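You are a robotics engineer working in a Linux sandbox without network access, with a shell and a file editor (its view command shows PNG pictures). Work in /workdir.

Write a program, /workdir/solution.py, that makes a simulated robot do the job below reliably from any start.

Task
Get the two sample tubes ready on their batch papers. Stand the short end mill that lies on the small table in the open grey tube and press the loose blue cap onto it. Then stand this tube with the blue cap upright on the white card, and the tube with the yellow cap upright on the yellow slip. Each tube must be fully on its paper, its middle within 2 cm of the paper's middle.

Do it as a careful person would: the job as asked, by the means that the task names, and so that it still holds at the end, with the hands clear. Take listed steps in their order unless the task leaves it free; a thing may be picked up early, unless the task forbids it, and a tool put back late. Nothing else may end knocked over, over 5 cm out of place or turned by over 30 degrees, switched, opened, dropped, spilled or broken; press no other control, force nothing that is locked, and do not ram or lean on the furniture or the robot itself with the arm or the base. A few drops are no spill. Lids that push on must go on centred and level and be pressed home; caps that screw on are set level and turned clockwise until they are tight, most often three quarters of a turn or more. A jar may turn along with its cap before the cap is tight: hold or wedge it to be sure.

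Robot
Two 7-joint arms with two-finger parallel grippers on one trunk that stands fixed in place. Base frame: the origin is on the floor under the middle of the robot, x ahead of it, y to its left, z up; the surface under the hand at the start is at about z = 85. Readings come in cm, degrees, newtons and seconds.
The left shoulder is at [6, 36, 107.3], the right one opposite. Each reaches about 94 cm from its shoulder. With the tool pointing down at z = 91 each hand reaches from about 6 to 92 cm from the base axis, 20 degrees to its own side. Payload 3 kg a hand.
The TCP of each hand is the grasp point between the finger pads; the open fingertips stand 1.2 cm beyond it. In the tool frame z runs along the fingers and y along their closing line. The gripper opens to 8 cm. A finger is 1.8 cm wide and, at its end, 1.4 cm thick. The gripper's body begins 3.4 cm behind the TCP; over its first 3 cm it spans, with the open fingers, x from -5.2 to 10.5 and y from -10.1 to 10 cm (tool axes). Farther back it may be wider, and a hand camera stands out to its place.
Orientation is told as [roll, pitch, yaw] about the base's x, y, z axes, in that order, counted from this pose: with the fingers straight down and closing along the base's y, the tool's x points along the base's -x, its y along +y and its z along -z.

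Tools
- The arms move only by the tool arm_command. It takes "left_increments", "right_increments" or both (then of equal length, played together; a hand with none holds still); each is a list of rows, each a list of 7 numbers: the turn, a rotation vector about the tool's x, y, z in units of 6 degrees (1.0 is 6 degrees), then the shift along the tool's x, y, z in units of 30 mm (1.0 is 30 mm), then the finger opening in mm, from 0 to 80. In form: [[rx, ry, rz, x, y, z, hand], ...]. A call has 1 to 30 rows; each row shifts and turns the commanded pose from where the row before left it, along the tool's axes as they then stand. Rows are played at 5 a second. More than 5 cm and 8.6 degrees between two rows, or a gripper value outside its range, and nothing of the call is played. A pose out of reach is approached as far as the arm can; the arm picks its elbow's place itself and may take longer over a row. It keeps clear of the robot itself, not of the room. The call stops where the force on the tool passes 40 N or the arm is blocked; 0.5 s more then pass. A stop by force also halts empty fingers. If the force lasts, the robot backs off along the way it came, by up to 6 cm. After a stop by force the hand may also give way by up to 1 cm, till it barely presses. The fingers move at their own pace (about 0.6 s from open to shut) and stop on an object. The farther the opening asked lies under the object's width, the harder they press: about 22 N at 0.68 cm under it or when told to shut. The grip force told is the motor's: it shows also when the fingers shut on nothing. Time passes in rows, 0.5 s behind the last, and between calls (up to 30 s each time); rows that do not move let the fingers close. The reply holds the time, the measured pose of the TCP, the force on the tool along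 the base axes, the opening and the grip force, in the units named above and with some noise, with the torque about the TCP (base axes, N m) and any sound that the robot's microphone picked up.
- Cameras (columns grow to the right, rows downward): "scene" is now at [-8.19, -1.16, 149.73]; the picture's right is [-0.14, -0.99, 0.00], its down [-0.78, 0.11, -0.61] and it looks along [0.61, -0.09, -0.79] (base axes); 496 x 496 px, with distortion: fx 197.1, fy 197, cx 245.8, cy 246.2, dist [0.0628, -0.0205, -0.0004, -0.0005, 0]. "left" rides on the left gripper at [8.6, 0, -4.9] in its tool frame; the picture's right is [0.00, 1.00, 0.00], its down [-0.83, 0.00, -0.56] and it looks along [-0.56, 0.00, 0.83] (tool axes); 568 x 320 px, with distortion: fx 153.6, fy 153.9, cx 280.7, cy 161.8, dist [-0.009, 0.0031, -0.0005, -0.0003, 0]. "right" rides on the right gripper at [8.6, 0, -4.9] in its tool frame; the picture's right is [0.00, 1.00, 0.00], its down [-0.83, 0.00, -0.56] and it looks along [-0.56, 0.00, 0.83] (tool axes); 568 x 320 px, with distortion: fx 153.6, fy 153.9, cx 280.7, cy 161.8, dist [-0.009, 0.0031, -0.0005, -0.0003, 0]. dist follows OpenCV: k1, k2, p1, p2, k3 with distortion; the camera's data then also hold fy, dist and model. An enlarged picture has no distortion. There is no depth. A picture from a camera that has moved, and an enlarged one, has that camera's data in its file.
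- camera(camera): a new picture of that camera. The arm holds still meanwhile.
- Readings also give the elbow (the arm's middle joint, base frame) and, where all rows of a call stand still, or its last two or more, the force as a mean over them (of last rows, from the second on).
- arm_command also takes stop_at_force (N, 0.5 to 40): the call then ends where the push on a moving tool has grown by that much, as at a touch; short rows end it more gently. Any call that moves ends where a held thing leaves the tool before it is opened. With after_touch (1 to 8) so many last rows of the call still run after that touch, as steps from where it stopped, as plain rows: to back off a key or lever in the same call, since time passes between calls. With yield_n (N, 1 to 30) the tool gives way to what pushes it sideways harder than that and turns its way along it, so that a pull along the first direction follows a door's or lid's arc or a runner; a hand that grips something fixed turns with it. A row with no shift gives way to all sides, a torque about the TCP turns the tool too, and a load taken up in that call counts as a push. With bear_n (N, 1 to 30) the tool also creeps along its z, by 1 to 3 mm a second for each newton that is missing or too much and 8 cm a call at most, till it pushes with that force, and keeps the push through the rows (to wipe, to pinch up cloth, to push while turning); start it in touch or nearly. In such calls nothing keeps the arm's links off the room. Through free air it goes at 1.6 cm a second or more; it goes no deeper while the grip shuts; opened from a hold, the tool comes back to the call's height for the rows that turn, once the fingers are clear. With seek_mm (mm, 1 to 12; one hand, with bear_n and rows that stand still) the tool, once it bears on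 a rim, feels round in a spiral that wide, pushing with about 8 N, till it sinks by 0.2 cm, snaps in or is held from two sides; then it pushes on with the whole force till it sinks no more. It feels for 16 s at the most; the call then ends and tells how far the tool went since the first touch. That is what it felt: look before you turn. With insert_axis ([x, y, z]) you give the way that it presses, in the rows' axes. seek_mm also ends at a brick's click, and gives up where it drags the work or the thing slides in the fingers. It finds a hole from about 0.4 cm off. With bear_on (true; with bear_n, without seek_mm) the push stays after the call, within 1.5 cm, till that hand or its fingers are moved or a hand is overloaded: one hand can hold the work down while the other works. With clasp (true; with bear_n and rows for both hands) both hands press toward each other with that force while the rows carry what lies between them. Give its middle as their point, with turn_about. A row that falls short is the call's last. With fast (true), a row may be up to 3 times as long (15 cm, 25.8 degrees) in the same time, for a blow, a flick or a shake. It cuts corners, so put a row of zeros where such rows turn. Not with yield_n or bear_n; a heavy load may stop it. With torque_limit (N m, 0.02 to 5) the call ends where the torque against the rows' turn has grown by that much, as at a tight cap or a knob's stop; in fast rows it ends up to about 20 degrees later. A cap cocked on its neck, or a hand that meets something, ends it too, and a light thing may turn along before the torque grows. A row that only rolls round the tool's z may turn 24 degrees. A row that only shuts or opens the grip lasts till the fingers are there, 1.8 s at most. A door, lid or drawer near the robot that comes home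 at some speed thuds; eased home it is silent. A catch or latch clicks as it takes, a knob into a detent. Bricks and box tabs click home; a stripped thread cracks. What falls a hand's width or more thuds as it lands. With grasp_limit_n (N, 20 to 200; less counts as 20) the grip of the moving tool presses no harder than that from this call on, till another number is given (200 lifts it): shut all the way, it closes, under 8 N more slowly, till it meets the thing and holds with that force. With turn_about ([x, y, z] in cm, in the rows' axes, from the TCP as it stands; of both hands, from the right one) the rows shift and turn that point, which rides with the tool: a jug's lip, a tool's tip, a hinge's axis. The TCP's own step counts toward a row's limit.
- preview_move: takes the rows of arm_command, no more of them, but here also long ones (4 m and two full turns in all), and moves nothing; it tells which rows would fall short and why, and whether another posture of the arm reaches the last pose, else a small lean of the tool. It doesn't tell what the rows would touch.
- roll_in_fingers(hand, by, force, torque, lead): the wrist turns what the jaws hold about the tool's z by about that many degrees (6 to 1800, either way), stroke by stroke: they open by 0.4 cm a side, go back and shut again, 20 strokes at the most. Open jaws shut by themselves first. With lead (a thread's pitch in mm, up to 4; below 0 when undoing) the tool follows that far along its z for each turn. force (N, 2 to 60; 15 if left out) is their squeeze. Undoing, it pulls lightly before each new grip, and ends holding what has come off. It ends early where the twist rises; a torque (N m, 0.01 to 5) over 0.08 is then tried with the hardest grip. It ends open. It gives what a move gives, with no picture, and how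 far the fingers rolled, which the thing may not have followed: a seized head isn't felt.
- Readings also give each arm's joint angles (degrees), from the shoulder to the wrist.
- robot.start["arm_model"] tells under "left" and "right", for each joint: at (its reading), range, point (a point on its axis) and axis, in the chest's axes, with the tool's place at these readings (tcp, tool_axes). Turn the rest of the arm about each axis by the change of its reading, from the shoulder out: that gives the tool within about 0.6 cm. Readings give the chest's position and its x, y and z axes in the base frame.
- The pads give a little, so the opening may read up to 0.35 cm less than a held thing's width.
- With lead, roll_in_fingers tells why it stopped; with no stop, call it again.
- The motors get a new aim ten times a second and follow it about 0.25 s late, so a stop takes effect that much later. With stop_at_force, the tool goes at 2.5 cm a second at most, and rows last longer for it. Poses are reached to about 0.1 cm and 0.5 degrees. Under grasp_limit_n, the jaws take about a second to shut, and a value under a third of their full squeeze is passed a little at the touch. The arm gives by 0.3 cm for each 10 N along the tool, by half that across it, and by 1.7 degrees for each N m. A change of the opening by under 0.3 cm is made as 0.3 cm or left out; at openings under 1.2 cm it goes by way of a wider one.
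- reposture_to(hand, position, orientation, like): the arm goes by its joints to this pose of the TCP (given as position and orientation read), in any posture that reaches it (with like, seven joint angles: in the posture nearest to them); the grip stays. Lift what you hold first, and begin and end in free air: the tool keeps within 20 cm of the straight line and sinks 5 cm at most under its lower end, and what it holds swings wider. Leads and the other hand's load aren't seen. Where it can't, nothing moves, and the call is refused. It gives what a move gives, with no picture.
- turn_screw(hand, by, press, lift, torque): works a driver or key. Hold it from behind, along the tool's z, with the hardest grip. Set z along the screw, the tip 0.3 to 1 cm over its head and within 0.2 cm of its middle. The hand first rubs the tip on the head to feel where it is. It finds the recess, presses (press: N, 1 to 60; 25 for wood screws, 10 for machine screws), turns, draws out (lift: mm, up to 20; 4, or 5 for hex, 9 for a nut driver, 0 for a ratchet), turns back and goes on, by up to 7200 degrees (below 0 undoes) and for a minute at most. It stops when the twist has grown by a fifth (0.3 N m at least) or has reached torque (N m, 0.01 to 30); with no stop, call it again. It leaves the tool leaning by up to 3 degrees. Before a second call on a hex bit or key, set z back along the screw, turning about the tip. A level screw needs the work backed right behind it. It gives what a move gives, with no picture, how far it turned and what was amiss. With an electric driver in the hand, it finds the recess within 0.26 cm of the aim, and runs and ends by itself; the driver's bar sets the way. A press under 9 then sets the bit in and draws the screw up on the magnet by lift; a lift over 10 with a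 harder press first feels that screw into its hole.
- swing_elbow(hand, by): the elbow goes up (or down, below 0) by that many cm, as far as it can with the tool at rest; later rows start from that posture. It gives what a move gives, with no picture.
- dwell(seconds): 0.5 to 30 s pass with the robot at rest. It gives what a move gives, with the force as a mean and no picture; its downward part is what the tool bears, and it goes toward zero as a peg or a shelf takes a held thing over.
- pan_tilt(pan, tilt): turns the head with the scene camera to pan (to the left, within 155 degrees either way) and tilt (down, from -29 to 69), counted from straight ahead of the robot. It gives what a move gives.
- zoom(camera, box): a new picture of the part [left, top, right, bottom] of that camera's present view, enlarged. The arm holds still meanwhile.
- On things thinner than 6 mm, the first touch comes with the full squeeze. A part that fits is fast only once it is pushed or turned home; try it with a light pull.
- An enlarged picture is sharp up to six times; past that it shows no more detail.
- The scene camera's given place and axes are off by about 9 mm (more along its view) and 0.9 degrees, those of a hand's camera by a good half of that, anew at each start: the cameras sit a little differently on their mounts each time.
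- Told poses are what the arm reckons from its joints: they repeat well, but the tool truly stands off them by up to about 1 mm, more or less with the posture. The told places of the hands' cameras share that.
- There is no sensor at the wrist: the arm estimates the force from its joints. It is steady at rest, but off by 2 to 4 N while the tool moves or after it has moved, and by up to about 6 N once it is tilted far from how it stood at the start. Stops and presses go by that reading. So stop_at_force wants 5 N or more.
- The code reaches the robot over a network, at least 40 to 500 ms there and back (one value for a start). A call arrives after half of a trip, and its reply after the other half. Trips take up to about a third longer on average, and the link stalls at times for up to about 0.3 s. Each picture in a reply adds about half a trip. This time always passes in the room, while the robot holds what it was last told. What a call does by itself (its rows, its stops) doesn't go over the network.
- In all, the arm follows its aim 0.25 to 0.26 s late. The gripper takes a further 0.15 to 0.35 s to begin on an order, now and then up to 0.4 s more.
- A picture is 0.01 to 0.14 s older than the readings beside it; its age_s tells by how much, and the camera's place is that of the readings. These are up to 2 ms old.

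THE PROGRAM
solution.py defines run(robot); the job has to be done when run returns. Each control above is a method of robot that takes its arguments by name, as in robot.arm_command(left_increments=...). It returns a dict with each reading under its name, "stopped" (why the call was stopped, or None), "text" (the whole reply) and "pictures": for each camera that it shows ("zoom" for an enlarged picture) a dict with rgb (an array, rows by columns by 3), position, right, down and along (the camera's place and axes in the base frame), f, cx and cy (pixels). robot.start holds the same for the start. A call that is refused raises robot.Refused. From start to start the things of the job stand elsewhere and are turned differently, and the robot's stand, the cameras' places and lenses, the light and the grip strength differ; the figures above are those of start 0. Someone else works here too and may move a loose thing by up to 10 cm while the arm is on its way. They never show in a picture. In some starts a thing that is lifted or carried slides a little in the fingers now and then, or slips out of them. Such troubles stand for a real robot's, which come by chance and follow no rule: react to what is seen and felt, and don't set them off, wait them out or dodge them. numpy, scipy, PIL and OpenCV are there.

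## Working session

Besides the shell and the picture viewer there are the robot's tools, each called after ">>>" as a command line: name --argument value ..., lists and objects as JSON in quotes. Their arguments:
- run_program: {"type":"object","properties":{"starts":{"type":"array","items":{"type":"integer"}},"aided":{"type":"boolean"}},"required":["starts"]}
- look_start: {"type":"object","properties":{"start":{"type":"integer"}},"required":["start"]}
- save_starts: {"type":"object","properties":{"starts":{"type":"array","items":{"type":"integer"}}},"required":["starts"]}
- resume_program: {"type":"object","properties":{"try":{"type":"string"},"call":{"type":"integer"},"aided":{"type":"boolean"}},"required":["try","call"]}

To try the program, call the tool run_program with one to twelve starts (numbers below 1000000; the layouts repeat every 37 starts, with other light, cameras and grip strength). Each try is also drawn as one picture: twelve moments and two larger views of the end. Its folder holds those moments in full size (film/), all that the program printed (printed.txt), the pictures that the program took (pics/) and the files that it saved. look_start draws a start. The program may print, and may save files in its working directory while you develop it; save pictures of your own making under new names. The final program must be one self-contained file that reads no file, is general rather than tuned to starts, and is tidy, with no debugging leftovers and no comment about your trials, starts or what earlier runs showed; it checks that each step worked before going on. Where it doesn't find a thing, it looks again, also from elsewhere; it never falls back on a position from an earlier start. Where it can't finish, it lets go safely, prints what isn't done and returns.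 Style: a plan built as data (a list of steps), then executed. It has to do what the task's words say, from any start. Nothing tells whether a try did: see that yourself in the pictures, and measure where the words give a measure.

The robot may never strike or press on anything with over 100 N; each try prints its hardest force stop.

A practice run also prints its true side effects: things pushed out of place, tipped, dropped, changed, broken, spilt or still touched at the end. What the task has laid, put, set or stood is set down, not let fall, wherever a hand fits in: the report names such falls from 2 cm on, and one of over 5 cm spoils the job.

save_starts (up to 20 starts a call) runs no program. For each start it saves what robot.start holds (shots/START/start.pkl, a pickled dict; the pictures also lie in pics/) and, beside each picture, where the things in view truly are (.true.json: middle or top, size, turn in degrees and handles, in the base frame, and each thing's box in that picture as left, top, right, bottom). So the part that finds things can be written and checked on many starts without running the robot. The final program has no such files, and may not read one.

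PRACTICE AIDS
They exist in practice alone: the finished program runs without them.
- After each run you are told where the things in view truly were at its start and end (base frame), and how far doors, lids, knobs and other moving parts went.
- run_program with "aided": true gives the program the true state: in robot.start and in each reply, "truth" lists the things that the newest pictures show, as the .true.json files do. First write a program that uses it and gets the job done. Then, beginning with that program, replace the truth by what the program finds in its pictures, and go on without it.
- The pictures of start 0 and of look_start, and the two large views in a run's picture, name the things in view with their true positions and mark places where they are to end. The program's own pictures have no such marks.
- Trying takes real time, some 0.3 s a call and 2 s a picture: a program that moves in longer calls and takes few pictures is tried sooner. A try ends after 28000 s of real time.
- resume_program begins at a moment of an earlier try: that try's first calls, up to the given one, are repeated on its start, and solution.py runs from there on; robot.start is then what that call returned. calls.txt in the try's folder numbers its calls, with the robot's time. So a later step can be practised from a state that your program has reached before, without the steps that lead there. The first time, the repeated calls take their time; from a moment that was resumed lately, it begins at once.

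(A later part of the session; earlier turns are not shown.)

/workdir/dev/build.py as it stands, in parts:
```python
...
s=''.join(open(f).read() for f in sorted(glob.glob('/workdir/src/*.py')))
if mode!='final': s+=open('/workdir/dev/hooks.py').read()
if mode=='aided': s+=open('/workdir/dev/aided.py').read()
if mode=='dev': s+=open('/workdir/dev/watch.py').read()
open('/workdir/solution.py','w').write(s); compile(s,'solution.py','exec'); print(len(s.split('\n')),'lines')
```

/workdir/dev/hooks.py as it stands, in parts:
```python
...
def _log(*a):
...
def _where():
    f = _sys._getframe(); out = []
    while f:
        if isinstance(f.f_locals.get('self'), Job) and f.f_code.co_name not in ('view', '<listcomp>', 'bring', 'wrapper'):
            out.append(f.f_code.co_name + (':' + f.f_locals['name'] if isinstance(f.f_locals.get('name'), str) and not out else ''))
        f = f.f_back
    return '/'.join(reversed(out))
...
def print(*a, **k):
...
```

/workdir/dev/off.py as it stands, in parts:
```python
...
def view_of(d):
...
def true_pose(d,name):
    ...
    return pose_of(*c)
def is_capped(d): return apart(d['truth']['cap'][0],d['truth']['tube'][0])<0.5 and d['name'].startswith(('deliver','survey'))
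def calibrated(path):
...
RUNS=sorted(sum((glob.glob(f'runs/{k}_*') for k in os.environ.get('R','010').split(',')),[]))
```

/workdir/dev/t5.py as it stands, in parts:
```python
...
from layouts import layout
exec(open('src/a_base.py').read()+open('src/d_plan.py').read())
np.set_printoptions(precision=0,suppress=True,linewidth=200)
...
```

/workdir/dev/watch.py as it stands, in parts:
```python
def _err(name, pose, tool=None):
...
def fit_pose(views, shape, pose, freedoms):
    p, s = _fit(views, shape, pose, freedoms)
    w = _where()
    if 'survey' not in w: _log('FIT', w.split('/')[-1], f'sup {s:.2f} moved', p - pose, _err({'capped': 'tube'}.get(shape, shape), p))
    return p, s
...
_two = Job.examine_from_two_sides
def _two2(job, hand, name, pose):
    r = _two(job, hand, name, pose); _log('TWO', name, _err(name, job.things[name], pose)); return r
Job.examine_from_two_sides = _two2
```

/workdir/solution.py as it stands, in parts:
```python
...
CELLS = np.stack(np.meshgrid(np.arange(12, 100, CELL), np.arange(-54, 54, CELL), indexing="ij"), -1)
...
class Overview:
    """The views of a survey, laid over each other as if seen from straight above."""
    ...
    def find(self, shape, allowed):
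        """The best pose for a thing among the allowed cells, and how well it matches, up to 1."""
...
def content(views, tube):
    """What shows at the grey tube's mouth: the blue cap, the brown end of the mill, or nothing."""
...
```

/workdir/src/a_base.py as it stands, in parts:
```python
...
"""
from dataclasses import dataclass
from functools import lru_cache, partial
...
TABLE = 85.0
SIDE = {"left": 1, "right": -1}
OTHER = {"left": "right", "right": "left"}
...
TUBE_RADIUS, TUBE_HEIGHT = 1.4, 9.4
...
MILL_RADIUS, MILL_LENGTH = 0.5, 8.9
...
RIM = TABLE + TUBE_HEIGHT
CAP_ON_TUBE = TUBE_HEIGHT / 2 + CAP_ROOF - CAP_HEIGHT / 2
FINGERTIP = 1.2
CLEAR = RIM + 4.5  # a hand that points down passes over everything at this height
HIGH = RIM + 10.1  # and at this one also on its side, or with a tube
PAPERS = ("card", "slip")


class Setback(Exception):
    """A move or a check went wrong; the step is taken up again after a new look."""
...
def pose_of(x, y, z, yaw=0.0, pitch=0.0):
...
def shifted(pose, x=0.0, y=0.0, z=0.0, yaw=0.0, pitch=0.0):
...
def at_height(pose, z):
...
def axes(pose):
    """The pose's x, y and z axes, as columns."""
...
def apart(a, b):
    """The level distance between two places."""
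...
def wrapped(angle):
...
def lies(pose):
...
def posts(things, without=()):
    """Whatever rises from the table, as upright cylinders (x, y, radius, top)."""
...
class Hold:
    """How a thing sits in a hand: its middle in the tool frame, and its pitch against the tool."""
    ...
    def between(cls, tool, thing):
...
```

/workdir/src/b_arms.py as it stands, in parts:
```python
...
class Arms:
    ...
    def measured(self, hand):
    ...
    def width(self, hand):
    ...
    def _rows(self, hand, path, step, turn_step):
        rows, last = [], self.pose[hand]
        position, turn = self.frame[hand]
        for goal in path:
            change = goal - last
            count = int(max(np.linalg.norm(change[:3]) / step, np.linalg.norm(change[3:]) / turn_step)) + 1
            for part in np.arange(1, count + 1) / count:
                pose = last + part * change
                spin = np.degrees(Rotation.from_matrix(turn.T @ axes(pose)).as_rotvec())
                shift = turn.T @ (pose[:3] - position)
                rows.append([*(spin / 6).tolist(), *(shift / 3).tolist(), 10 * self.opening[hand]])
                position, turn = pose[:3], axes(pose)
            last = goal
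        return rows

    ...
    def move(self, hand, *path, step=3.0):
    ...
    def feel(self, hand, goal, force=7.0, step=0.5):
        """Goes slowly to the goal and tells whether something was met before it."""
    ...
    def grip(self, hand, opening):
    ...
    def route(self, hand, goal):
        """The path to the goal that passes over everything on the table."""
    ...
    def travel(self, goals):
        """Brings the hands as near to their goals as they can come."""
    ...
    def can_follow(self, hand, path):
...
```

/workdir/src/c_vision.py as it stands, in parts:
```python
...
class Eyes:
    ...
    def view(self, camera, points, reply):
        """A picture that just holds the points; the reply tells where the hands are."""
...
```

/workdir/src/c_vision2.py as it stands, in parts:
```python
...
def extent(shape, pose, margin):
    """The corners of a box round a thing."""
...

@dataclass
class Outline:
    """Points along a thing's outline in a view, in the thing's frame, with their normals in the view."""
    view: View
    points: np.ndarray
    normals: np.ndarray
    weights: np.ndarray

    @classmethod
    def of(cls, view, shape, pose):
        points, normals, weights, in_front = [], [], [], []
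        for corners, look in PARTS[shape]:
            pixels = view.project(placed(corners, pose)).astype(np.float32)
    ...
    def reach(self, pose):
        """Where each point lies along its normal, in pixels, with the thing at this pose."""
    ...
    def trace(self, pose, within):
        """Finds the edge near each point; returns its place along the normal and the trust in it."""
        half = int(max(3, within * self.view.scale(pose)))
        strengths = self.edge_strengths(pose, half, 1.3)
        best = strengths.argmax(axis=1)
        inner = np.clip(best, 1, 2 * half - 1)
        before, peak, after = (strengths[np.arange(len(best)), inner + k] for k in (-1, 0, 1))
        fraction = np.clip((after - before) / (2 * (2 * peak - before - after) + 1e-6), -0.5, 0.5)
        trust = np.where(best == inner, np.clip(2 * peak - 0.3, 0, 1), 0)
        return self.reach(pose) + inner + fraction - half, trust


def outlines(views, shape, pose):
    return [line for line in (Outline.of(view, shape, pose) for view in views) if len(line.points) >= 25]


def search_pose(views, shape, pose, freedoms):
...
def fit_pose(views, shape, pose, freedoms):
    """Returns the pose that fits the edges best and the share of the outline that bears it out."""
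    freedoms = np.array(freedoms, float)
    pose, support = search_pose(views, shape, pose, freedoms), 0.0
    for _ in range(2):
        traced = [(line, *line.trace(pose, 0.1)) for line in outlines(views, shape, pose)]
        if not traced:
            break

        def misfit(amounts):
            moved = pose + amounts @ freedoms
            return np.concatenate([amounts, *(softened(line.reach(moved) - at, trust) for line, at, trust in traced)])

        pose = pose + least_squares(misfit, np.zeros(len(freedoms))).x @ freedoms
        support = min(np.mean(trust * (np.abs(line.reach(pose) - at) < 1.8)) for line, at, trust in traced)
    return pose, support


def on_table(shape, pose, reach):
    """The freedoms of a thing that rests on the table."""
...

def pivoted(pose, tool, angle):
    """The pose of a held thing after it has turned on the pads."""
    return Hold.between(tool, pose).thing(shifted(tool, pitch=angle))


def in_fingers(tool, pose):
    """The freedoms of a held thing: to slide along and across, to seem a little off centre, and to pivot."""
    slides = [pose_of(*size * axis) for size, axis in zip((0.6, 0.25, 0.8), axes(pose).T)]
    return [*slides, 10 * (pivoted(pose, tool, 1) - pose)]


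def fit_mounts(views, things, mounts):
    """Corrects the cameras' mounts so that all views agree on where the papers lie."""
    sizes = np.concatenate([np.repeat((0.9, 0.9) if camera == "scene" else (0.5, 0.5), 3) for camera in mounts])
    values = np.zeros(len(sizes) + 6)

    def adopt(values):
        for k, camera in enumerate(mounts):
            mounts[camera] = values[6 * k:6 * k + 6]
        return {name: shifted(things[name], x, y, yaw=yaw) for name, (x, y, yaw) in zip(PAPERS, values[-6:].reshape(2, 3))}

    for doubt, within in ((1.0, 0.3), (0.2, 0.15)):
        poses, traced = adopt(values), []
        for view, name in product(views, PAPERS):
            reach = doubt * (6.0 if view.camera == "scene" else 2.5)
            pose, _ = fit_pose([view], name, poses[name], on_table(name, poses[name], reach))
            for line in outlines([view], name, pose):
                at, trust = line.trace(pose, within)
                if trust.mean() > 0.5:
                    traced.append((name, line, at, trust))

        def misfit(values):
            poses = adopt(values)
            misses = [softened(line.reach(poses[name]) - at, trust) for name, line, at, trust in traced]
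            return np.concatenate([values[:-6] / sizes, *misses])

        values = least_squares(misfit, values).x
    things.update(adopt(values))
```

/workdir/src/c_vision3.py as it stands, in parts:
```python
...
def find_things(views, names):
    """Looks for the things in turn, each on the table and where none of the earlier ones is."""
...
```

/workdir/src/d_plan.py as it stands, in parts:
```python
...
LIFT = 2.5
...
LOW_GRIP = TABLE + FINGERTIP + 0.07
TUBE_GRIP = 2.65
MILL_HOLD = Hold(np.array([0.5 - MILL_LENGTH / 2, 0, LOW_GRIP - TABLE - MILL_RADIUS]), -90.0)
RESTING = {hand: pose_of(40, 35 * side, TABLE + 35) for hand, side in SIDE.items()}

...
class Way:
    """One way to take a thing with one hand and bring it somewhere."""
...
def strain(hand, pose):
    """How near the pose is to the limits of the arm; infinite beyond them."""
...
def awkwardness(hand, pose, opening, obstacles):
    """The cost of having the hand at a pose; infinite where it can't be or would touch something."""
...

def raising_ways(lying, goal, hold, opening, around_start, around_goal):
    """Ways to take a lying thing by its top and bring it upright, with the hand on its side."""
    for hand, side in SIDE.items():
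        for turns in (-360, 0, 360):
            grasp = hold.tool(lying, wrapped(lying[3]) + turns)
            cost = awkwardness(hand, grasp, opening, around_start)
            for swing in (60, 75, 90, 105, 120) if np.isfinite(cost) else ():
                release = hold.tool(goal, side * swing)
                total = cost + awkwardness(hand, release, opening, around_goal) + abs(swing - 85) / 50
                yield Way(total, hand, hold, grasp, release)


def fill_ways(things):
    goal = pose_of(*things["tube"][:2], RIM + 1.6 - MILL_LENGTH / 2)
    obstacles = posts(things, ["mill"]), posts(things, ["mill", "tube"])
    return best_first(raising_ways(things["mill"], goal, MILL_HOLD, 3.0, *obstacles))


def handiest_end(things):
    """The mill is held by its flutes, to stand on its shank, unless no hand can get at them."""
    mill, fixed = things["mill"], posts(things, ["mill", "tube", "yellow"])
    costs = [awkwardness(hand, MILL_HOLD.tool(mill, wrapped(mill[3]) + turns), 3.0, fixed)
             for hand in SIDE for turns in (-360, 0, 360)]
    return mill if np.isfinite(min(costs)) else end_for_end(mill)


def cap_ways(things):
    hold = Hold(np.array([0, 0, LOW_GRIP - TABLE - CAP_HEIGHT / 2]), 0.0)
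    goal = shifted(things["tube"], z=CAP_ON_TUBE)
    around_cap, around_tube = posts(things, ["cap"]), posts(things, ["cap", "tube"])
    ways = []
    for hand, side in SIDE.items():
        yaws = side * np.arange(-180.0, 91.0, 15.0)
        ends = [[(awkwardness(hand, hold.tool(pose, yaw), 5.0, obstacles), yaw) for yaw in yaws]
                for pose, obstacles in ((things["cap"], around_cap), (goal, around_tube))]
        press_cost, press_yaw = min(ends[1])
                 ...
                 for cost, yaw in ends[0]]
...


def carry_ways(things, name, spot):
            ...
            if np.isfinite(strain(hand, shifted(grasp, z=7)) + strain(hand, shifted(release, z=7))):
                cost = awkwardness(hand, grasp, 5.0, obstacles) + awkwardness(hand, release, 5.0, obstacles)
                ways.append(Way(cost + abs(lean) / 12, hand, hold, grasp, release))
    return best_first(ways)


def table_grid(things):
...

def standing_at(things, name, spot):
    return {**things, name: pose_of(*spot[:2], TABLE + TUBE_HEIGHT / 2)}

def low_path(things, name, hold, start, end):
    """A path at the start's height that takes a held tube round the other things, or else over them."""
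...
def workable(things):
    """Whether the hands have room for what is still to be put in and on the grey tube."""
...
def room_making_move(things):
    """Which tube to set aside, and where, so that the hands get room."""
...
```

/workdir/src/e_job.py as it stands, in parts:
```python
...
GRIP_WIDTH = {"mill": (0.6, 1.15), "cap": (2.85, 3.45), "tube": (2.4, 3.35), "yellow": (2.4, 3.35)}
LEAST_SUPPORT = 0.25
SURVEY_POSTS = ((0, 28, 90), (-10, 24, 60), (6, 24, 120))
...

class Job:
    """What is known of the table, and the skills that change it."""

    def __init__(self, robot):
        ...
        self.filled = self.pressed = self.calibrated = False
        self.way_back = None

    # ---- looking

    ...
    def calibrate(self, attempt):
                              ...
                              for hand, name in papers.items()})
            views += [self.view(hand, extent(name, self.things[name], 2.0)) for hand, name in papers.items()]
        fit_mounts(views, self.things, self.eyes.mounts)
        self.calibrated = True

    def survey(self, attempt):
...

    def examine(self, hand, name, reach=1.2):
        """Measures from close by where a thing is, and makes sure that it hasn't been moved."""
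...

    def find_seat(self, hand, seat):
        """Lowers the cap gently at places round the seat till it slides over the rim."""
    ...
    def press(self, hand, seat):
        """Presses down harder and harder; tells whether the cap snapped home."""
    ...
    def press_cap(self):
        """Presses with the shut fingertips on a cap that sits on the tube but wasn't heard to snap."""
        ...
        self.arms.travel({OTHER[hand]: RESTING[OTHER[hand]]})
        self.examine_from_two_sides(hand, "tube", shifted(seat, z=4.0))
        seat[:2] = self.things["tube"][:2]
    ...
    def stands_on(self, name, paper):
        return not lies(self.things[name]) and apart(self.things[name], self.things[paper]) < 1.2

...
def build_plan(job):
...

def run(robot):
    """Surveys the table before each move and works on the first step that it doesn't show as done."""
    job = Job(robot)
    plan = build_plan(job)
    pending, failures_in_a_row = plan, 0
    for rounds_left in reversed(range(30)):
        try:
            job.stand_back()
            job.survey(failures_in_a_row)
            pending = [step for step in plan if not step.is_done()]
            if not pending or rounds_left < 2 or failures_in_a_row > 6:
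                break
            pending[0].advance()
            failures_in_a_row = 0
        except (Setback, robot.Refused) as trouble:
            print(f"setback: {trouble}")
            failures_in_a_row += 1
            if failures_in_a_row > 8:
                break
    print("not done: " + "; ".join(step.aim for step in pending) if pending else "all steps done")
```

View /workdir/dev/m.png

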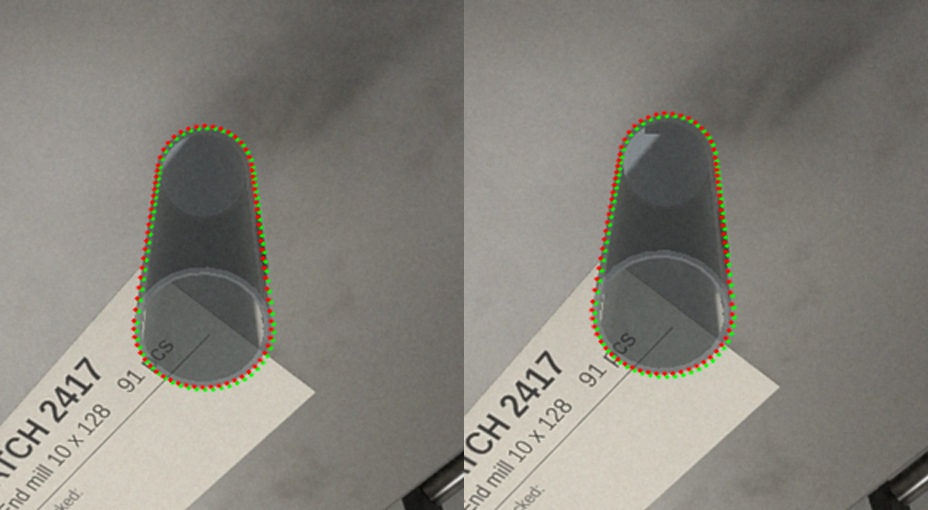

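```bash
cd /workdir && grep -E "FIT|SURVEY|PRINT" runs/012_start19/log.txt | dev/sq 200 | head -32 | sed 's/card\[.*yellow/yellow/'
```

```text
[27 33.3] SURVEY None table[55.2 -9.8 0.]0.42 yellow[44.9 -8. 0.]0.63 tube[68.8
[35 48.1] FIT examine:mill sup 0.55 moved [-0.23 -0.42 0. -0.9 0.] err [-0.05 -0. 0.] tilt 90
[38 56.5] FIT examine:mill sup 0.54 moved [-0.22 -0.09 0. 0.4 0.] err [-0.28 -0.09 0.] tilt 90
[44 65.0] FIT check_hold:mill sup 0.51 moved [-0.85 -0.11 -0.06 0. 0.87] err [-1.1 -0.09 -0.06] tilt 90
[49 76.7] FIT examine:tube sup 0.82 moved [0.28 -1.09 0. 0. 0.] err [0.3 -0.61 0.] tilt 0
[52 81.5] FIT check_hold:mill sup 0.76 moved [-0.05 0.05 -0.13 0. 0.8] err [-0.05 0. -1.22] tilt 0
[54 85.3] PRINT setback: the mill did not go into the tube
[69 114.2] SURVEY None table[55. -9.8 0.]0.33 yellow[44.9 -8. 0.]0.54 tube[69.1
[78 129.7] FIT examine:mill sup 0.70 moved [0.1 -0.42 0. -1.07 0.] err [-0.73 0.01 0.] tilt 90
[81 138.1] FIT examine:mill sup 0.61 moved [-0.11 -0.06 0. 0.09 0.] err [-0.85 -0.05 0.] tilt 90
[87 146.3] FIT check_hold:mill sup 0.60 moved [0.06 -0.1 -0.01 0. 0.16] err [-0.8 -0.19 0.07] tilt 90
[92 158.1] FIT examine:tube sup 0.80 moved [0.01 -0.9 0. 0. 0.] err [0.3 -0.61 0.] tilt 0
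[95 162.8] FIT check_hold:mill sup 0.75 moved [-0.03 0.05 -0.45 0. 0.8] err [-0.01 0.04 -1.32] tilt 1
[97 166.8] PRINT setback: the mill did not go into the tube
[112 196.1] SURVEY None table[55.2 -9.8 0.]0.43 yellow[44.9 -8. 0.]0.63 tube[68.
[120 210.5] FIT examine:mill sup 0.54 moved [-0.41 -0.42 0. -0.62 0.] err [-0.47 -0.02 0.] tilt 90
[123 218.8] FIT examine:mill sup 0.02 moved [-0.01 0.1 0. 0.08 0.] err [-1.78 8.18 0.] tilt 90
[123 218.8] PRINT setback: the mill is not where it was
[131 227.2] SURVEY None table[55.2 -9.8 0.]0.42 yellow[44.8 -8. 0.]0.63 tube[68
[139 241.6] FIT examine:mill sup 0.67 moved [0. -0.26 0. 0.35 0.] err [-0.02 0.09 0.] tilt 90
[142 250.0] FIT examine:mill sup 0.83 moved [-0.82 -0.37 0. -0.06 0.] err [-0.85 -0.28 0.] tilt 90
[142 250.0] PRINT setback: the mill is not where it was
[150 259.5] SURVEY None table[55. -9.8 0.]0.33 yellow[44.9 -8. 0.]0.55 tube[69.
[159 275.3] FIT examine:mill sup 0.56 moved [-0.03 -0.26 0. 0.19 0.] err [0.02 0.08 0.] tilt 90
[162 283.6] FIT examine:mill sup 0.82 moved [-0.82 -0.35 0. 0.02 0.] err [-0.81 -0.27 0.] tilt 90
[162 283.6] PRINT setback: the mill is not where it was
[170 292.7] SURVEY None table[55.2 -9.8 0.]0.44 yellow[44.8 -8. 0.]0.63 tube[68.
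[178 307.5] FIT examine:mill sup 0.72 moved [-0.51 -0.45 0. 0.43 0.] err [-0.72 -0.13 0.] tilt 90
[181 315.3] FIT examine:mill sup 0.82 moved [-0.08 -0.13 0. -0.21 0.] err [-0.81 -0.26 0.] tilt 90
[187 323.8] FIT check_hold:mill sup 0.74 moved [-0.38 -0.2 -0.04 0. 0.6] err [-1.12 -0.48 -0.12] tilt 90
[192 335.9] FIT examine:tube sup 0.82 moved [0.35 -0.98 0. 0. 0.] err [0.31 -0.56 0.] tilt 0
[195 340.8] FIT check_hold:mill sup 0.77 moved [-0.04 -0.03 0.06 0. -0.07] err [-0.08 0.1 -1.21] tilt 0
```

```bash
cd /workdir && cat > dev/t21.py <<'E'
exec(open('dev/off.py').read())
for r in RUNS[int(sys.argv[1])::2]:
    D,m=calibrated(r); ref={k:v.copy() for k,v in m.items()}
    for k in m: m[k]=np.zeros(6)
    V=[view_of(d) for d in D[:10]]
    th=find_things([v for v in V[:4] if v.camera in SIDE],PAPERS)
    e0=[(th[k]-true_pose(D[0],k))[[0,1]] for k in PAPERS]; y0=[wrapped(2*(th[k][3]-true_pose(D[0],k)[3]))/2 for k in PAPERS]
    fit_mounts(V,th,m)
    print(r[5:],'first',*e0,np.round(y0),'diff to ref',[float(np.abs(m[k]-ref[k]).max().round(2)) for k in m],'paper',[round(apart(th[k],true_pose(D[0],k)),2) for k in PAPERS])
E
(R=012,011 python3 dev/t21.py 0 > /tmp/a0 2>&1 &  R=012,011 python3 dev/t21.py 1 > /tmp/a1 2>&1; wait); grep -hv "paper err" /tmp/a0 /tmp/a1; grep -E "^\[ *[0-9]{1,2} " runs/012_start19/log.txt | grep -E "calibrate" | dev/sq 120 | cut -d' ' -f1,3-| tail -8
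```

```text
011_start1 first [0.  2.5] [-0.25  0.  ] [0. 0.] diff to ref [0.01, 0.0, 0.0] paper [0.22, 0.19]
012_start0 first [-0.25  0.25] [-0.25  0.  ] [0. 0.] diff to ref [0.0, 0.0, 0.0] paper [0.08, 0.14]
012_start11 first [0. 1.] [0.5  0.75] [0. 0.] diff to ref [0.0, 0.01, 0.0] paper [0.1, 0.09]
012_start13 first [ 0.75 -0.25] [0.25 0.25] [0. 0.] diff to ref [0.01, 0.0, 0.0] paper [0.03, 0.25]
012_start15 first [0.   0.25] [0. 0.] [0. 0.] diff to ref [0.03, 0.0, 0.0] paper [0.1, 0.26]
012_start18 first [-0.5  0.5] [-0.25 -0.25] [0. 0.] diff to ref [0.0, 0.0, 0.0] paper [0.04, 0.09]
012_start2 first [ 0.25 -0.25] [-0.25  0.25] [0. 0.] diff to ref [0.0, 0.0, 0.0] paper [0.06, 0.12]
011_start4 first [ 0.25 -0.25] [0.  0.5] [0. 0.] diff to ref [0.0, 0.01, 0.0] paper [0.15, 0.06]
012_start10 first [-0.25  0.25] [ 0.   -0.25] [0. 0.] diff to ref [0.0, 0.0, 0.0] paper [0.1, 0.13]
012_start12 first [ 0.5 -0.5] [0.25 0.25] [0. 0.] diff to ref [0.07, 0.0, 0.0] paper [0.06, 0.16]
012_start14 first [ 1.5 -0.5] [0.5 0. ] [0. 0.] diff to ref [0.0, 0.0, 0.0] paper [0.1, 0.15]
012_start17 first [0.5 0. ] [0.25 0.5 ] [0. 0.] diff to ref [0.0, 0.0, 0.0] paper [0.11, 0.02]
012_start19 first [ 0.5  -0.25] [ 0.25 -0.5 ] [0. 0.] diff to ref [0.0, 0.0, 0.0] paper [0.12, 0.2]
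012_start8 first [0.   0.25] [0.   0.25] [0. 0.] diff to ref [0.0, 0.0, 0.0] paper [0.08, 0.27]
[13 survey/calibrate l [71.28 9.5 101.81] [0. -0. -102.] F [0.1, 1.8, 0.6] w 7.99 0.0 e29 
[13 survey/calibrate r [75.27 -33.77 101.79] [0. 0. 101.] F [0.6, -0.3, -0.9] w 7.99 0.0 e-34 
[14 survey/calibrate l [71.29 9.48 99.04] [0. 0. -60.] F [-1.0, 0.3, 1.3] w 7.99 0.1 e28 
[14 survey/calibrate r [75.3 -33.76 99.] [0. 0. 60.] F [1.0, -0.8, 0.0] w 7.99 0.0 e-33 
[17 survey/calibrate l [71.27 9.53 102.27] [-0. -0. -12.] F [-0.6, 0.8, -2.2] w 7.99 0.1 e27 
[17 survey/calibrate r [75.23 -33.75 102.27] [0. -0. 12.] F [0.7, -0.7, -0.5] w 7.99 0.0 e-31 
[18 survey/calibrate l [71.23 9.52 104.96] [-0. 0. 30.] F [-1.8, -0.1, 0.0] w 7.99 0.0 e26 
[18 survey/calibrate r [75.25 -33.76 105.04] [0. -0. -30.] F [0.3, -0.3, -0.4] w 7.99 0.1 e-31 
```

```bash
cd /workdir && python3 - <<'E'
p='src/c_vision2.py'; s=open(p).read()
s=s.replace('''        support = min(np.mean(trust * (np.abs(line.reach(pose) - at) < 1.8)) for line, at, trust in traced)
''','''        support = np.mean([line.support(pose, at, trust) for line, at, trust in traced])
''')
s=s.replace('''        return self.reach(pose) + inner + fraction - half, trust

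''','''        return self.reach(pose) + inner + fraction - half, trust

    def support(self, pose, at, trust):
        """The share of the outline that the traced edges bear out."""
        return np.mean(trust * (np.abs(self.reach(pose) - at) < 1.8))

''')
s=s.replace('''    """Corrects the cameras' mounts so that all views agree on where the papers lie."""''','''    """Corrects the cameras' mounts so that all views agree on where the papers lie; tells whether they do."""''')
s=s.replace("reach = doubt * (6.0 if view.camera == \"scene\" else 2.5)","reach = doubt * (6.0 if view.camera == \"scene\" else 4.0)")
s=s.replace('''    things.update(adopt(values))
''','''    things.update(adopt(values))
    agreeing = [line.view.camera for name, line, at, trust in traced if line.support(things[name], at, trust) > 0.5]
    print(agreeing.count("scene"), agreeing.count("left"), agreeing.count("right"), end=" | ")
    return all(agreeing.count(camera) >= (3 if camera in SIDE else 2) for camera in mounts)
''')
open(p,'w').write(s)
E
cat > dev/t22.py <<'E'
exec(open('dev/off.py').read())
rng=np.random.default_rng(1)
for r in RUNS[int(sys.argv[1])::2]:
    D,m=calibrated(r); ref={k:v.copy() for k,v in m.items()}; V=[view_of(d) for d in D[:10]]
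    print(r[5:],end=' ')
    for size in (0.5,3,5):
        for k in m: m[k]=np.zeros(6)
        th={k:shifted(true_pose(D[0],k),*size*np.array([np.cos(a),np.sin(a)]),0,rng.uniform(-5,5)) for k,a in zip(PAPERS,rng.uniform(0,6.3,2))}
        ok=fit_mounts(V,th,m)
        print(int(ok),max(float(np.abs(m[k]-ref[k]).max().round(2)) for k in m),end=';   ')
    print()
E
(R=012,011 python3 dev/t22.py 0 > /tmp/a0 2>&1 &  R=012,011 python3 dev/t22.py 1 > /tmp/a1 2>&1; wait); grep -hv "paper err" /tmp/a0 /tmp/a1
```

```text
011_start1 3 5 5 | 1 0.0;   3 5 5 | 1 0.01;   3 5 5 | 1 0.02;   
012_start0 2 5 5 | 1 0.0;   2 5 5 | 1 0.01;   2 4 5 | 1 2.14;   
012_start11 2 5 5 | 1 0.0;   2 5 5 | 1 0.0;   2 5 5 | 1 1.6;   
012_start13 3 5 5 | 1 0.03;   3 5 5 | 1 0.02;   3 4 5 | 1 1.1;   
012_start15 3 5 5 | 1 0.03;   3 5 5 | 1 0.03;   3 5 5 | 1 0.0;   
012_start18 2 5 5 | 1 0.0;   2 5 5 | 1 0.0;   2 5 5 | 1 0.2;   
012_start2 2 5 5 | 1 0.01;   2 5 5 | 1 0.01;   1 5 5 | 0 2.37;   
011_start4 2 5 5 | 1 0.01;   2 5 5 | 1 0.01;   2 5 5 | 1 0.01;   
012_start10 2 5 5 | 1 0.01;   2 5 5 | 1 0.01;   2 5 5 | 1 0.28;   
012_start12 3 5 5 | 1 0.01;   3 5 5 | 1 0.01;   3 3 3 | 1 0.32;   
012_start14 2 5 5 | 1 0.01;   2 5 5 | 1 0.01;   2 5 5 | 1 0.01;   
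012_start17 3 5 5 | 1 0.0;   3 5 5 | 1 0.0;   3 5 5 | 1 0.0;   
012_start19 3 5 5 | 1 0.0;   3 5 5 | 1 0.0;   3 1 5 | 0 2.13;   
012_start8 2 5 5 | 1 0.0;   2 5 5 | 1 0.0;   1 5 5 | 0 2.06;   
```

```bash
cd /workdir && python3 - <<'E'
p='src/c_vision2.py'; s=open(p).read()
s=s.replace('''    print(agreeing.count("scene"), agreeing.count("left"), agreeing.count("right"), end=" | ")\n''','')
s=s.replace("for doubt, within in ((1.0, 0.3), (0.2, 0.15)):","for doubt, within in ((1.0, 0.3), (0.5, 0.3), (0.2, 0.15)):")
a=s.index('def pivoted'); b=s.index('def fit_mounts')
s=s[:a]+'''def pivoted(pose, tool, angle):
    """The pose of a held thing after it has turned on the pads."""
    return Hold.between(tool, pose).thing(shifted(tool, pitch=angle))


def in_fingers(tool, pose):
    """The freedoms of a held thing: to slide across and along, to seem a little off centre, and to pivot."""
    slides = [pose_of(*size * axis) for size, axis in zip((0.6, 0.25, 0.8), axes(pose).T)]
    return [*slides, 10 * (pivoted(pose, tool, 1) - pose)]


def fit_held(views, shape, tool, expected):
    """Like fit_pose, for a held thing that may have slid or pivoted a long way."""
    starts = [shifted(expected, *slide * axes(expected)[:, 2]) for slide in (0.0, 1.5, 3.0)]
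    starts += [pivoted(expected, tool, angle) for angle in (-30, -15, 15, 30)]
    fits = [fit_pose(views, shape, start, in_fingers(tool, start)) for start in starts]
    return max(fits, key=lambda fit: fit[1] + 0.08 * (fit is fits[0]))


'''+s[b:]
open(p,'w').write(s)

p='src/a_base.py'; s=open(p).read()
s=s.replace('from dataclasses','from contextlib import suppress\nfrom dataclasses')
s=s.replace('''PAPERS = ("card", "slip")
''','''PAPERS, TUBES = ("card", "slip"), ("tube", "yellow")
''')
s=s.replace('''HIGH = RIM + 10.1  # and at this one also on its side, or with a tube''','''HIGH = RIM + 11.0  # and at this one also on its side, or with a tube''')
open(p,'w').write(s)

p='src/b_arms.py'; s=open(p).read()
s=s.replace('''            count = int(max(np.linalg.norm(change[:3]) / step, np.linalg.norm(change[3:]) / turn_step)) + 1
''','''            only_rolls = rows and not (change[:3].any() or last[4] or goal[4])
            most_turn = max(turn_step, 21.0) if only_rolls else turn_step
            count = int(max(np.linalg.norm(change[:3]) / step, np.linalg.norm(change[3:]) / most_turn)) + 1
''')
open(p,'w').write(s)

p='src/d_plan.py'; s=open(p).read()
s=s.replace('''TUBE_GRIP = 2.65
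''','''TUBE_GRIP = 2.65
OPENING = {"mill": 3.0, "cap": 5.0, "tube": 5.0, "yellow": 5.0}
''')
a=s.index('def raising_ways'); b=s.index('def handiest_end')
s=s[:a]+'''def fill_ways(things):
    """Ways to take the lying mill by its top and bring it upright, with the hand on its side."""
    mill, goal = things["mill"], pose_of(*things["tube"][:2], RIM + 1.6 - MILL_LENGTH / 2)
    around_mill, around_tube = posts(things, ["mill"]), posts(things, ["mill", "tube"])
    ways = []
    for (hand, side), turns in product(SIDE.items(), (-360, 0, 360)):
        grasp = MILL_HOLD.tool(mill, wrapped(mill[3]) + turns)
        cost = awkwardness(hand, grasp, OPENING["mill"], around_mill)
        for swing in (60, 75, 90, 105, 120) if np.isfinite(cost) else ():
            release = MILL_HOLD.tool(goal, side * swing)
            total = cost + awkwardness(hand, release, OPENING["mill"], around_tube) + abs(swing - 85) / 50
            ways.append(Way(total, hand, MILL_HOLD, grasp, release))
    return best_first(ways)


'''+s[b:]
s=s.replace("+ turns), 3.0, fixed)",'+ turns), OPENING["mill"], fixed)')
s=s.replace("awkwardness(hand, hold.tool(pose, yaw), 5.0, obstacles)",'awkwardness(hand, hold.tool(pose, yaw), OPENING["cap"], obstacles)')
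s=s.replace("cost = awkwardness(hand, grasp, 5.0, obstacles) + awkwardness(hand, release, 5.0, obstacles)","cost = sum(awkwardness(hand, pose, OPENING[name], obstacles) for pose in (grasp, release))")
s=s.replace("abs(lean) / 12","abs(lean) / 5")
s=s.replace('''def standing_at(''','''def facing_down(hand, pose):
    """The pose from which the hand can best tip over into this one."""
    return pose_of(*pose[:3], SIDE[hand] * min(SIDE[hand] * pose[3], 40))


def lead_up(things, way):
    """The path that follows the grasp. A hand that must tip over does so nearby, but away from the tubes."""
    raised = at_height(way.grasp, CLEAR - 1)
    if not lies(way.release):
        return [raised]

    def cost(pose):
        nearest = min(apart(pose, things[name]) for name in TUBES)
        return apart(pose, raised) + 5 * strain(way.hand, pose) + 4 * max(0, 11 - nearest)

    tipped = min((pose_of(*place, HIGH, *way.release[3:]) for place in table_grid(things)), key=cost)
    return [raised, facing_down(way.hand, pose_of(*raised[:3], *tipped[3:])), tipped]


def standing_at(''')
open(p,'w').write(s)

p='src/e_job.py'; s=open(p).read()
s=s.replace("LEAST_SUPPORT = 0.25","LEAST_SUPPORT = 0.38")
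s=s.replace('''class Job:
''','''@dataclass
class Load:
    """A thing in a hand: how it sits there, where it was taken, and the hand's path since then."""
    hand: str
    name: str
    hold: Hold
    origin: np.ndarray
    path: list


class Job:
''')
s=s.replace("self.way_back = None\n\n    # ---- looking","self.load = None\n\n    # ---- looking")
s=s.replace('''extent(name, self.things[name], 2.0)) for hand, name in papers.items()]
        fit_mounts(views, self.things, self.eyes.mounts)
''','''extent(name, self.things[name], 2.5)) for hand, name in papers.items()]
        mounts = self.eyes.mounts
        if not fit_mounts(views, self.things, mounts) and attempt < 2:
            mounts.update(dict.fromkeys(mounts, np.zeros(6)))
            raise Setback("the views of the papers don't agree")
''')
a=s.index('    def examine(self'); b=s.index('    def find_seat')
s=s[:a]+'''    def examine(self, name, *cameras, reach=1.2):
        """Measures from close by where a thing is, and makes sure that it hasn't been moved."""
        shape, expected = self.shape(name), self.things[name]
        views = [self.view(camera, extent(shape, expected, reach + 0.3)) for camera in cameras]
        pose, support = fit_pose(views, shape, expected, on_table(shape, expected, reach))
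        if support < LEAST_SUPPORT or apart(pose, expected) > reach:
            raise Setback(f"the {name} is not where it was")
        self.things[name] = pose
        return views

    def examine_from_two_sides(self, name, hand, pose):
        """A quarter turn between two looks shows the error that turns with the camera, and removes it."""
        turned = shifted(pose, yaw=90 * SIDE[hand] * (-1 if SIDE[hand] * pose[3] > -30 else 1))
        views, places = [], []
        for post in (turned, pose):
            self.arms.travel({hand: post})
            views += self.examine(name, hand)
            places.append(self.things[name][:2])
        first, second = (view.carrier[:2, :2] for view in views)
        self.things[name][:2] -= second @ np.linalg.solve(second - first, places[1] - places[0])
        return views

    def examine_mill(self, hand):
        """Its outline hardly shows a shift along the mill, so its whole length is looked for first."""
        mill = self.things["mill"]
        overview = Overview([self.view(hand, extent("mill", mill, 4.0))])
        found, match = overview.find("mill", np.linalg.norm(CELLS - mill[:2], axis=-1) < 5)
        if match < 0.3 or apart(found, mill) > 1.5:
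            raise Setback("the mill is not where it was")
        mill[:2] = found[:2]
        self.examine("mill", hand, reach=0.7)

    def is_holding(self):
        least, most = GRIP_WIDTH[self.load.name]
        return least < self.arms.width(self.load.hand) < most

    def check_hold(self, *other_cameras):
        """Measures how the load sits in the fingers now."""
        load = self.load
        shape, tool = self.shape(load.name), self.arms.measured(load.hand)
        expected = load.hold.thing(tool)
        views = [self.view(camera, extent(shape, expected, 2.0)) for camera in (load.hand, *other_cameras)]
        pose, support = fit_held(views, shape, tool, expected)
        if support < LEAST_SUPPORT or not self.is_holding():
            raise Setback(f"the {load.name} doesn't sit well in the fingers")
        load.hold = Hold.between(tool, pose)
        return load.hold

    # ---- taking and letting go

    def choose(self, ways):
        """The first of the ways that its arm can follow, with the other arm out of the way."""
        for way in best_first(way for hand in SIDE for way in [w for w in ways if w.hand == hand][:4]):
            self.arms.travel({OTHER[way.hand]: RESTING[OTHER[way.hand]]})
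            path = [*self.arms.route(way.hand, way.grasp), *lead_up(self.things, way)]
            if self.arms.can_follow(way.hand, [*path, at_height(way.release, HIGH), way.release]):
                return way
        return None

    def take(self, way, name):
        """Looks at the thing from above, grips it and lifts it a little."""
        hand, arms = way.hand, self.arms
        above = at_height(way.grasp, CLEAR)
        if name == "cap":
            self.examine_from_two_sides(name, hand, above)
        elif name == "mill":
            arms.travel({hand: above})
            self.examine_mill(hand)
        else:
            arms.travel({hand: above})
            self.examine(name, hand)
        arms.opening[hand] = OPENING[name]
        grasp = self.grasp_now(way, name)
        arms.move(hand, at_height(grasp, CLEAR))
        if arms.feel(hand, shifted(grasp, z=1.0)):
            raise Setback(f"the fingers met something on their way to the {name}")
        if name in TUBES:
            self.examine(name, hand, reach=0.7)
            grasp = self.grasp_now(way, name)
        else:
            grasp = self.just_over_table(hand, grasp)
        arms.move(hand, grasp, step=0.5)
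        arms.grip(hand, 0.0)
        off_aim = [1, 0, 0] * (axes(grasp).T @ (grasp - arms.measured(hand))[:3])
        self.load = Load(hand, name, Hold(way.hold.offset + off_aim, way.hold.pitch), self.things[name], [])
        if not self.is_holding():
            raise Setback(f"the fingers did not close on the {name}")
        self.bring(shifted(grasp, z=LIFT), step=0.8)

    def grasp_now(self, way, name):
        thing = self.things[name]
        return way.hold.tool(thing, way.grasp[3] + (wrapped(thing[3] - way.grasp[3]) if lies(thing) else 0))

    def just_over_table(self, hand, grasp):
        """Feels for the table with the fingertips, to grip a low thing as deep as can be."""
        self.arms.move(hand, shifted(grasp, z=0.5))
        if not self.arms.feel(hand, shifted(grasp, z=-0.8), force=5.0, step=0.15):
            raise Setback("the fingers did not find the table")
        return at_height(grasp, self.arms.measured(hand)[2] + LOW_GRIP - TABLE - FINGERTIP)

    def bring(self, *path, step=2.5):
        self.arms.move(self.load.hand, *path, step=step)
        self.load.path.extend(path)

    def let_go(self):
        """A tube may hang on the pads by its cap, so they part a little and sink before they open."""
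        load, self.load, arms = self.load, None, self.arms
        if load.name in TUBES:
            arms.grip(load.hand, min(arms.width(load.hand) + 0.45, 8.0))
            arms.feel(load.hand, shifted(arms.pose[load.hand], z=-0.3), step=0.15)
        arms.grip(load.hand, max(OPENING[load.name], min(arms.width(load.hand) + 1.0, 8.0)))

    def put_back(self):
        """Sets the load down where it was taken or, if the way there is barred, where the hand is."""
        load, arms = self.load, self.arms
        if load.path:
            home = load.hold.tool(load.origin, load.path[0][3])
            with suppress(Setback):
                if self.is_holding():
                    arms.move(load.hand, *reversed(load.path), shifted(home, z=LIFT), step=2.5)
            if self.is_holding():
                arms.feel(load.hand, at_height(arms.pose[load.hand], home[2] - 0.1), step=0.3)
        self.let_go()

    def withdraw(self, hand):
        here = self.arms.pose[hand]
        if lies(here):
            self.arms.move(hand, at_height(here, HIGH), facing_down(hand, at_height(here, HIGH + 1)), step=2.0)
        elif here[2] < CLEAR - 0.5:
            self.arms.move(hand, at_height(here, CLEAR), step=2.0)
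        self.arms.opening[hand] = 8.0

    def stand_back(self):
        if self.load:
            self.put_back()
        for hand in SIDE:
            self.withdraw(hand)

    # ---- the steps

    def carry(self, name, spot, paper=None):
        """Takes a standing tube to a spot, low over the table, and sets it down there."""
        way = self.choose(carry_ways(self.things, name, spot))
        if not way:
            raise Setback(f"no arm can carry the {name}")
        hand, arms, yaw = way.hand, self.arms, way.grasp[3]
        self.take(way, name)
        hold, goal = self.check_hold(), pose_of(*spot[:2], TABLE + TUBE_HEIGHT / 2)
        start, end = (hold.tool(shifted(pose, z=LIFT), yaw) for pose in (self.things[name], goal))
        self.bring(start, *low_path(self.things, name, hold, start, end))
        if paper:
            self.examine(paper, hand)
            goal[:2] = self.things[paper][:2]
        hold = self.check_hold()
        self.bring(hold.tool(shifted(goal, z=1.0), yaw), step=1.0)
        if not arms.feel(hand, hold.tool(shifted(goal, z=-1.0), yaw), force=6.0, step=0.25):
            raise Setback(f"the {name} did not meet the table")
        self.let_go()
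        self.things[name] = goal
        self.examine(name, hand)
        arms.move(hand, shifted(arms.pose[hand], *(self.things[name] - goal)[:2]), step=0.5)
        self.withdraw(hand)

    def fill(self):
        way = workable(self.things) and self.choose(fill_ways(self.things))
        if not way:
            return self.carry(*room_making_move(self.things))
        self.take(way, "mill")
        self.bring(*lead_up(self.things, way))
        if not any(self.lower_mill(way.release[3], miss) for miss in (0.0, 0.0, -0.45, 0.45)):
            raise Setback("the mill did not go into the tube")
        self.let_go()
        self.withdraw(way.hand)

    def lower_mill(self, yaw, miss):
        """Leads the hanging mill's foot through the tube's mouth and on down; tells whether it went in."""
        hand, arms = self.load.hand, self.arms
        hold = self.check_hold("scene")
        lean = min(0.0, 90 + hold.pitch)  # tipped any further, the wrist would come down on the table
        above = at_height(hold.tool(shifted(self.things["tube"], pitch=lean), yaw), HIGH)
        self.bring(above)
        self.examine("tube", hand, "scene")
        mill = pose_of(*self.things["tube"][:2], RIM + MILL_LENGTH / 2, yaw, lean)
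        entry = shifted(hold.tool(mill, yaw), *axes(mill)[:2] @ [miss, 0, -MILL_LENGTH / 2])
        arms.move(hand, shifted(entry, z=0.8), step=1.0)
        if not arms.feel(hand, shifted(entry, z=-1.2), force=6.0, step=0.3):
            arms.feel(hand, at_height(hold.tool(mill, yaw), RIM + 1.1))
        if arms.measured(hand)[2] < RIM + 2.5:
            return True
        arms.move(hand, at_height(arms.pose[hand], HIGH), step=1.0)
        return False

    def close_tube(self):
        if self.mouth == "cap":
            return self.press_cap()
        way = workable(self.things) and self.choose(cap_ways(self.things))
        if not way:
            return self.carry(*room_making_move(self.things))
        hand, above = way.hand, shifted(way.release, z=4.5)
        self.take(way, "cap")
        self.bring(at_height(self.arms.pose[hand], above[2]), above)
        if content(self.examine_from_two_sides("tube", hand, above), self.things["tube"]) != "mill":
            raise Setback("the mill is not in the tube")
        gripped, seen = self.load.hold, self.check_hold()
        hold = gripped if np.linalg.norm(seen.offset - gripped.offset) < 0.35 and abs(seen.pitch) < 4 else seen
        seat = self.find_seat(hand, hold.tool(shifted(self.things["tube"], z=CAP_ON_TUBE), above[3]))
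        self.pressed = self.press(hand, seat)
        self.let_go()
        self.withdraw(hand)

'''+s[b:]
s=s.replace('self.examine_from_two_sides(hand, "tube", shifted(seat, z=4.0))','self.examine_from_two_sides("tube", hand, shifted(seat, z=4.0))')
s=s.replace('''        return not lies(self.things[name]) and apart(''','''        return apart(''')
a=s.index('def run(robot)')
s=s[:a]+'''def run(robot):
    """Surveys the table before each move and works on the first step that it doesn't show as done."""
    job = Job(robot)
    plan = build_plan(job)
    pending, setbacks_in_a_row = plan, 0
    for rounds_left in reversed(range(40)):
        try:
            job.stand_back()
            job.survey(setbacks_in_a_row)
            pending = [step for step in plan if not step.is_done()]
            if not pending or rounds_left < 3 or setbacks_in_a_row > 9:
                break
            pending[0].advance()
            setbacks_in_a_row = 0
        except (Setback, robot.Refused) as trouble:
            print(f"setback: {trouble}")
            setbacks_in_a_row += 1
            if setbacks_in_a_row > 12:
                break
    print("not done: " + "; ".join(step.aim for step in pending) if pending else "all steps done")
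'''
open(p,'w').write(s)

p='dev/watch.py'; s=open(p).read()
s=s.replace("def _two2(job, hand, name, pose):\n    r = _two(job, hand, name, pose)","def _two2(job, name, hand, pose):\n    r = _two(job, name, hand, pose)")
s=s.replace("if 'survey' not in w: _log","if 'survey' not in w and 'check_hold' not in w: _log")
s+='''_held = fit_held
def fit_held(views, shape, tool, expected):
    p, s = _held(views, shape, tool, expected)
    _log('FIT', 'hold:' + shape, f'sup {s:.2f} moved', p - expected, _err({'capped': 'tube'}.get(shape, shape), p), 'seen %.0f' % p[4])
    return p, s
_mounts = fit_mounts
def fit_mounts(views, things, mounts):
    ok = _mounts(views, things, mounts); _log('MOUNTS', ok, *mounts.values())
    _pickle.dump(mounts, open('mounts.pkl', 'wb')); return ok
'''
open(p,'w').write(s)
p='dev/hooks.py'; s=open(p).read()
s=s.replace("('view', '<listcomp>', 'bring', 'wrapper')","('view', '<listcomp>', '<genexpr>', 'bring', 'wrapper')")
open(p,'w').write(s)
E
python3 dev/build.py dev; python3 -m pyflakes solution.py 2>/dev/null | head
```

```text
1386 lines
```

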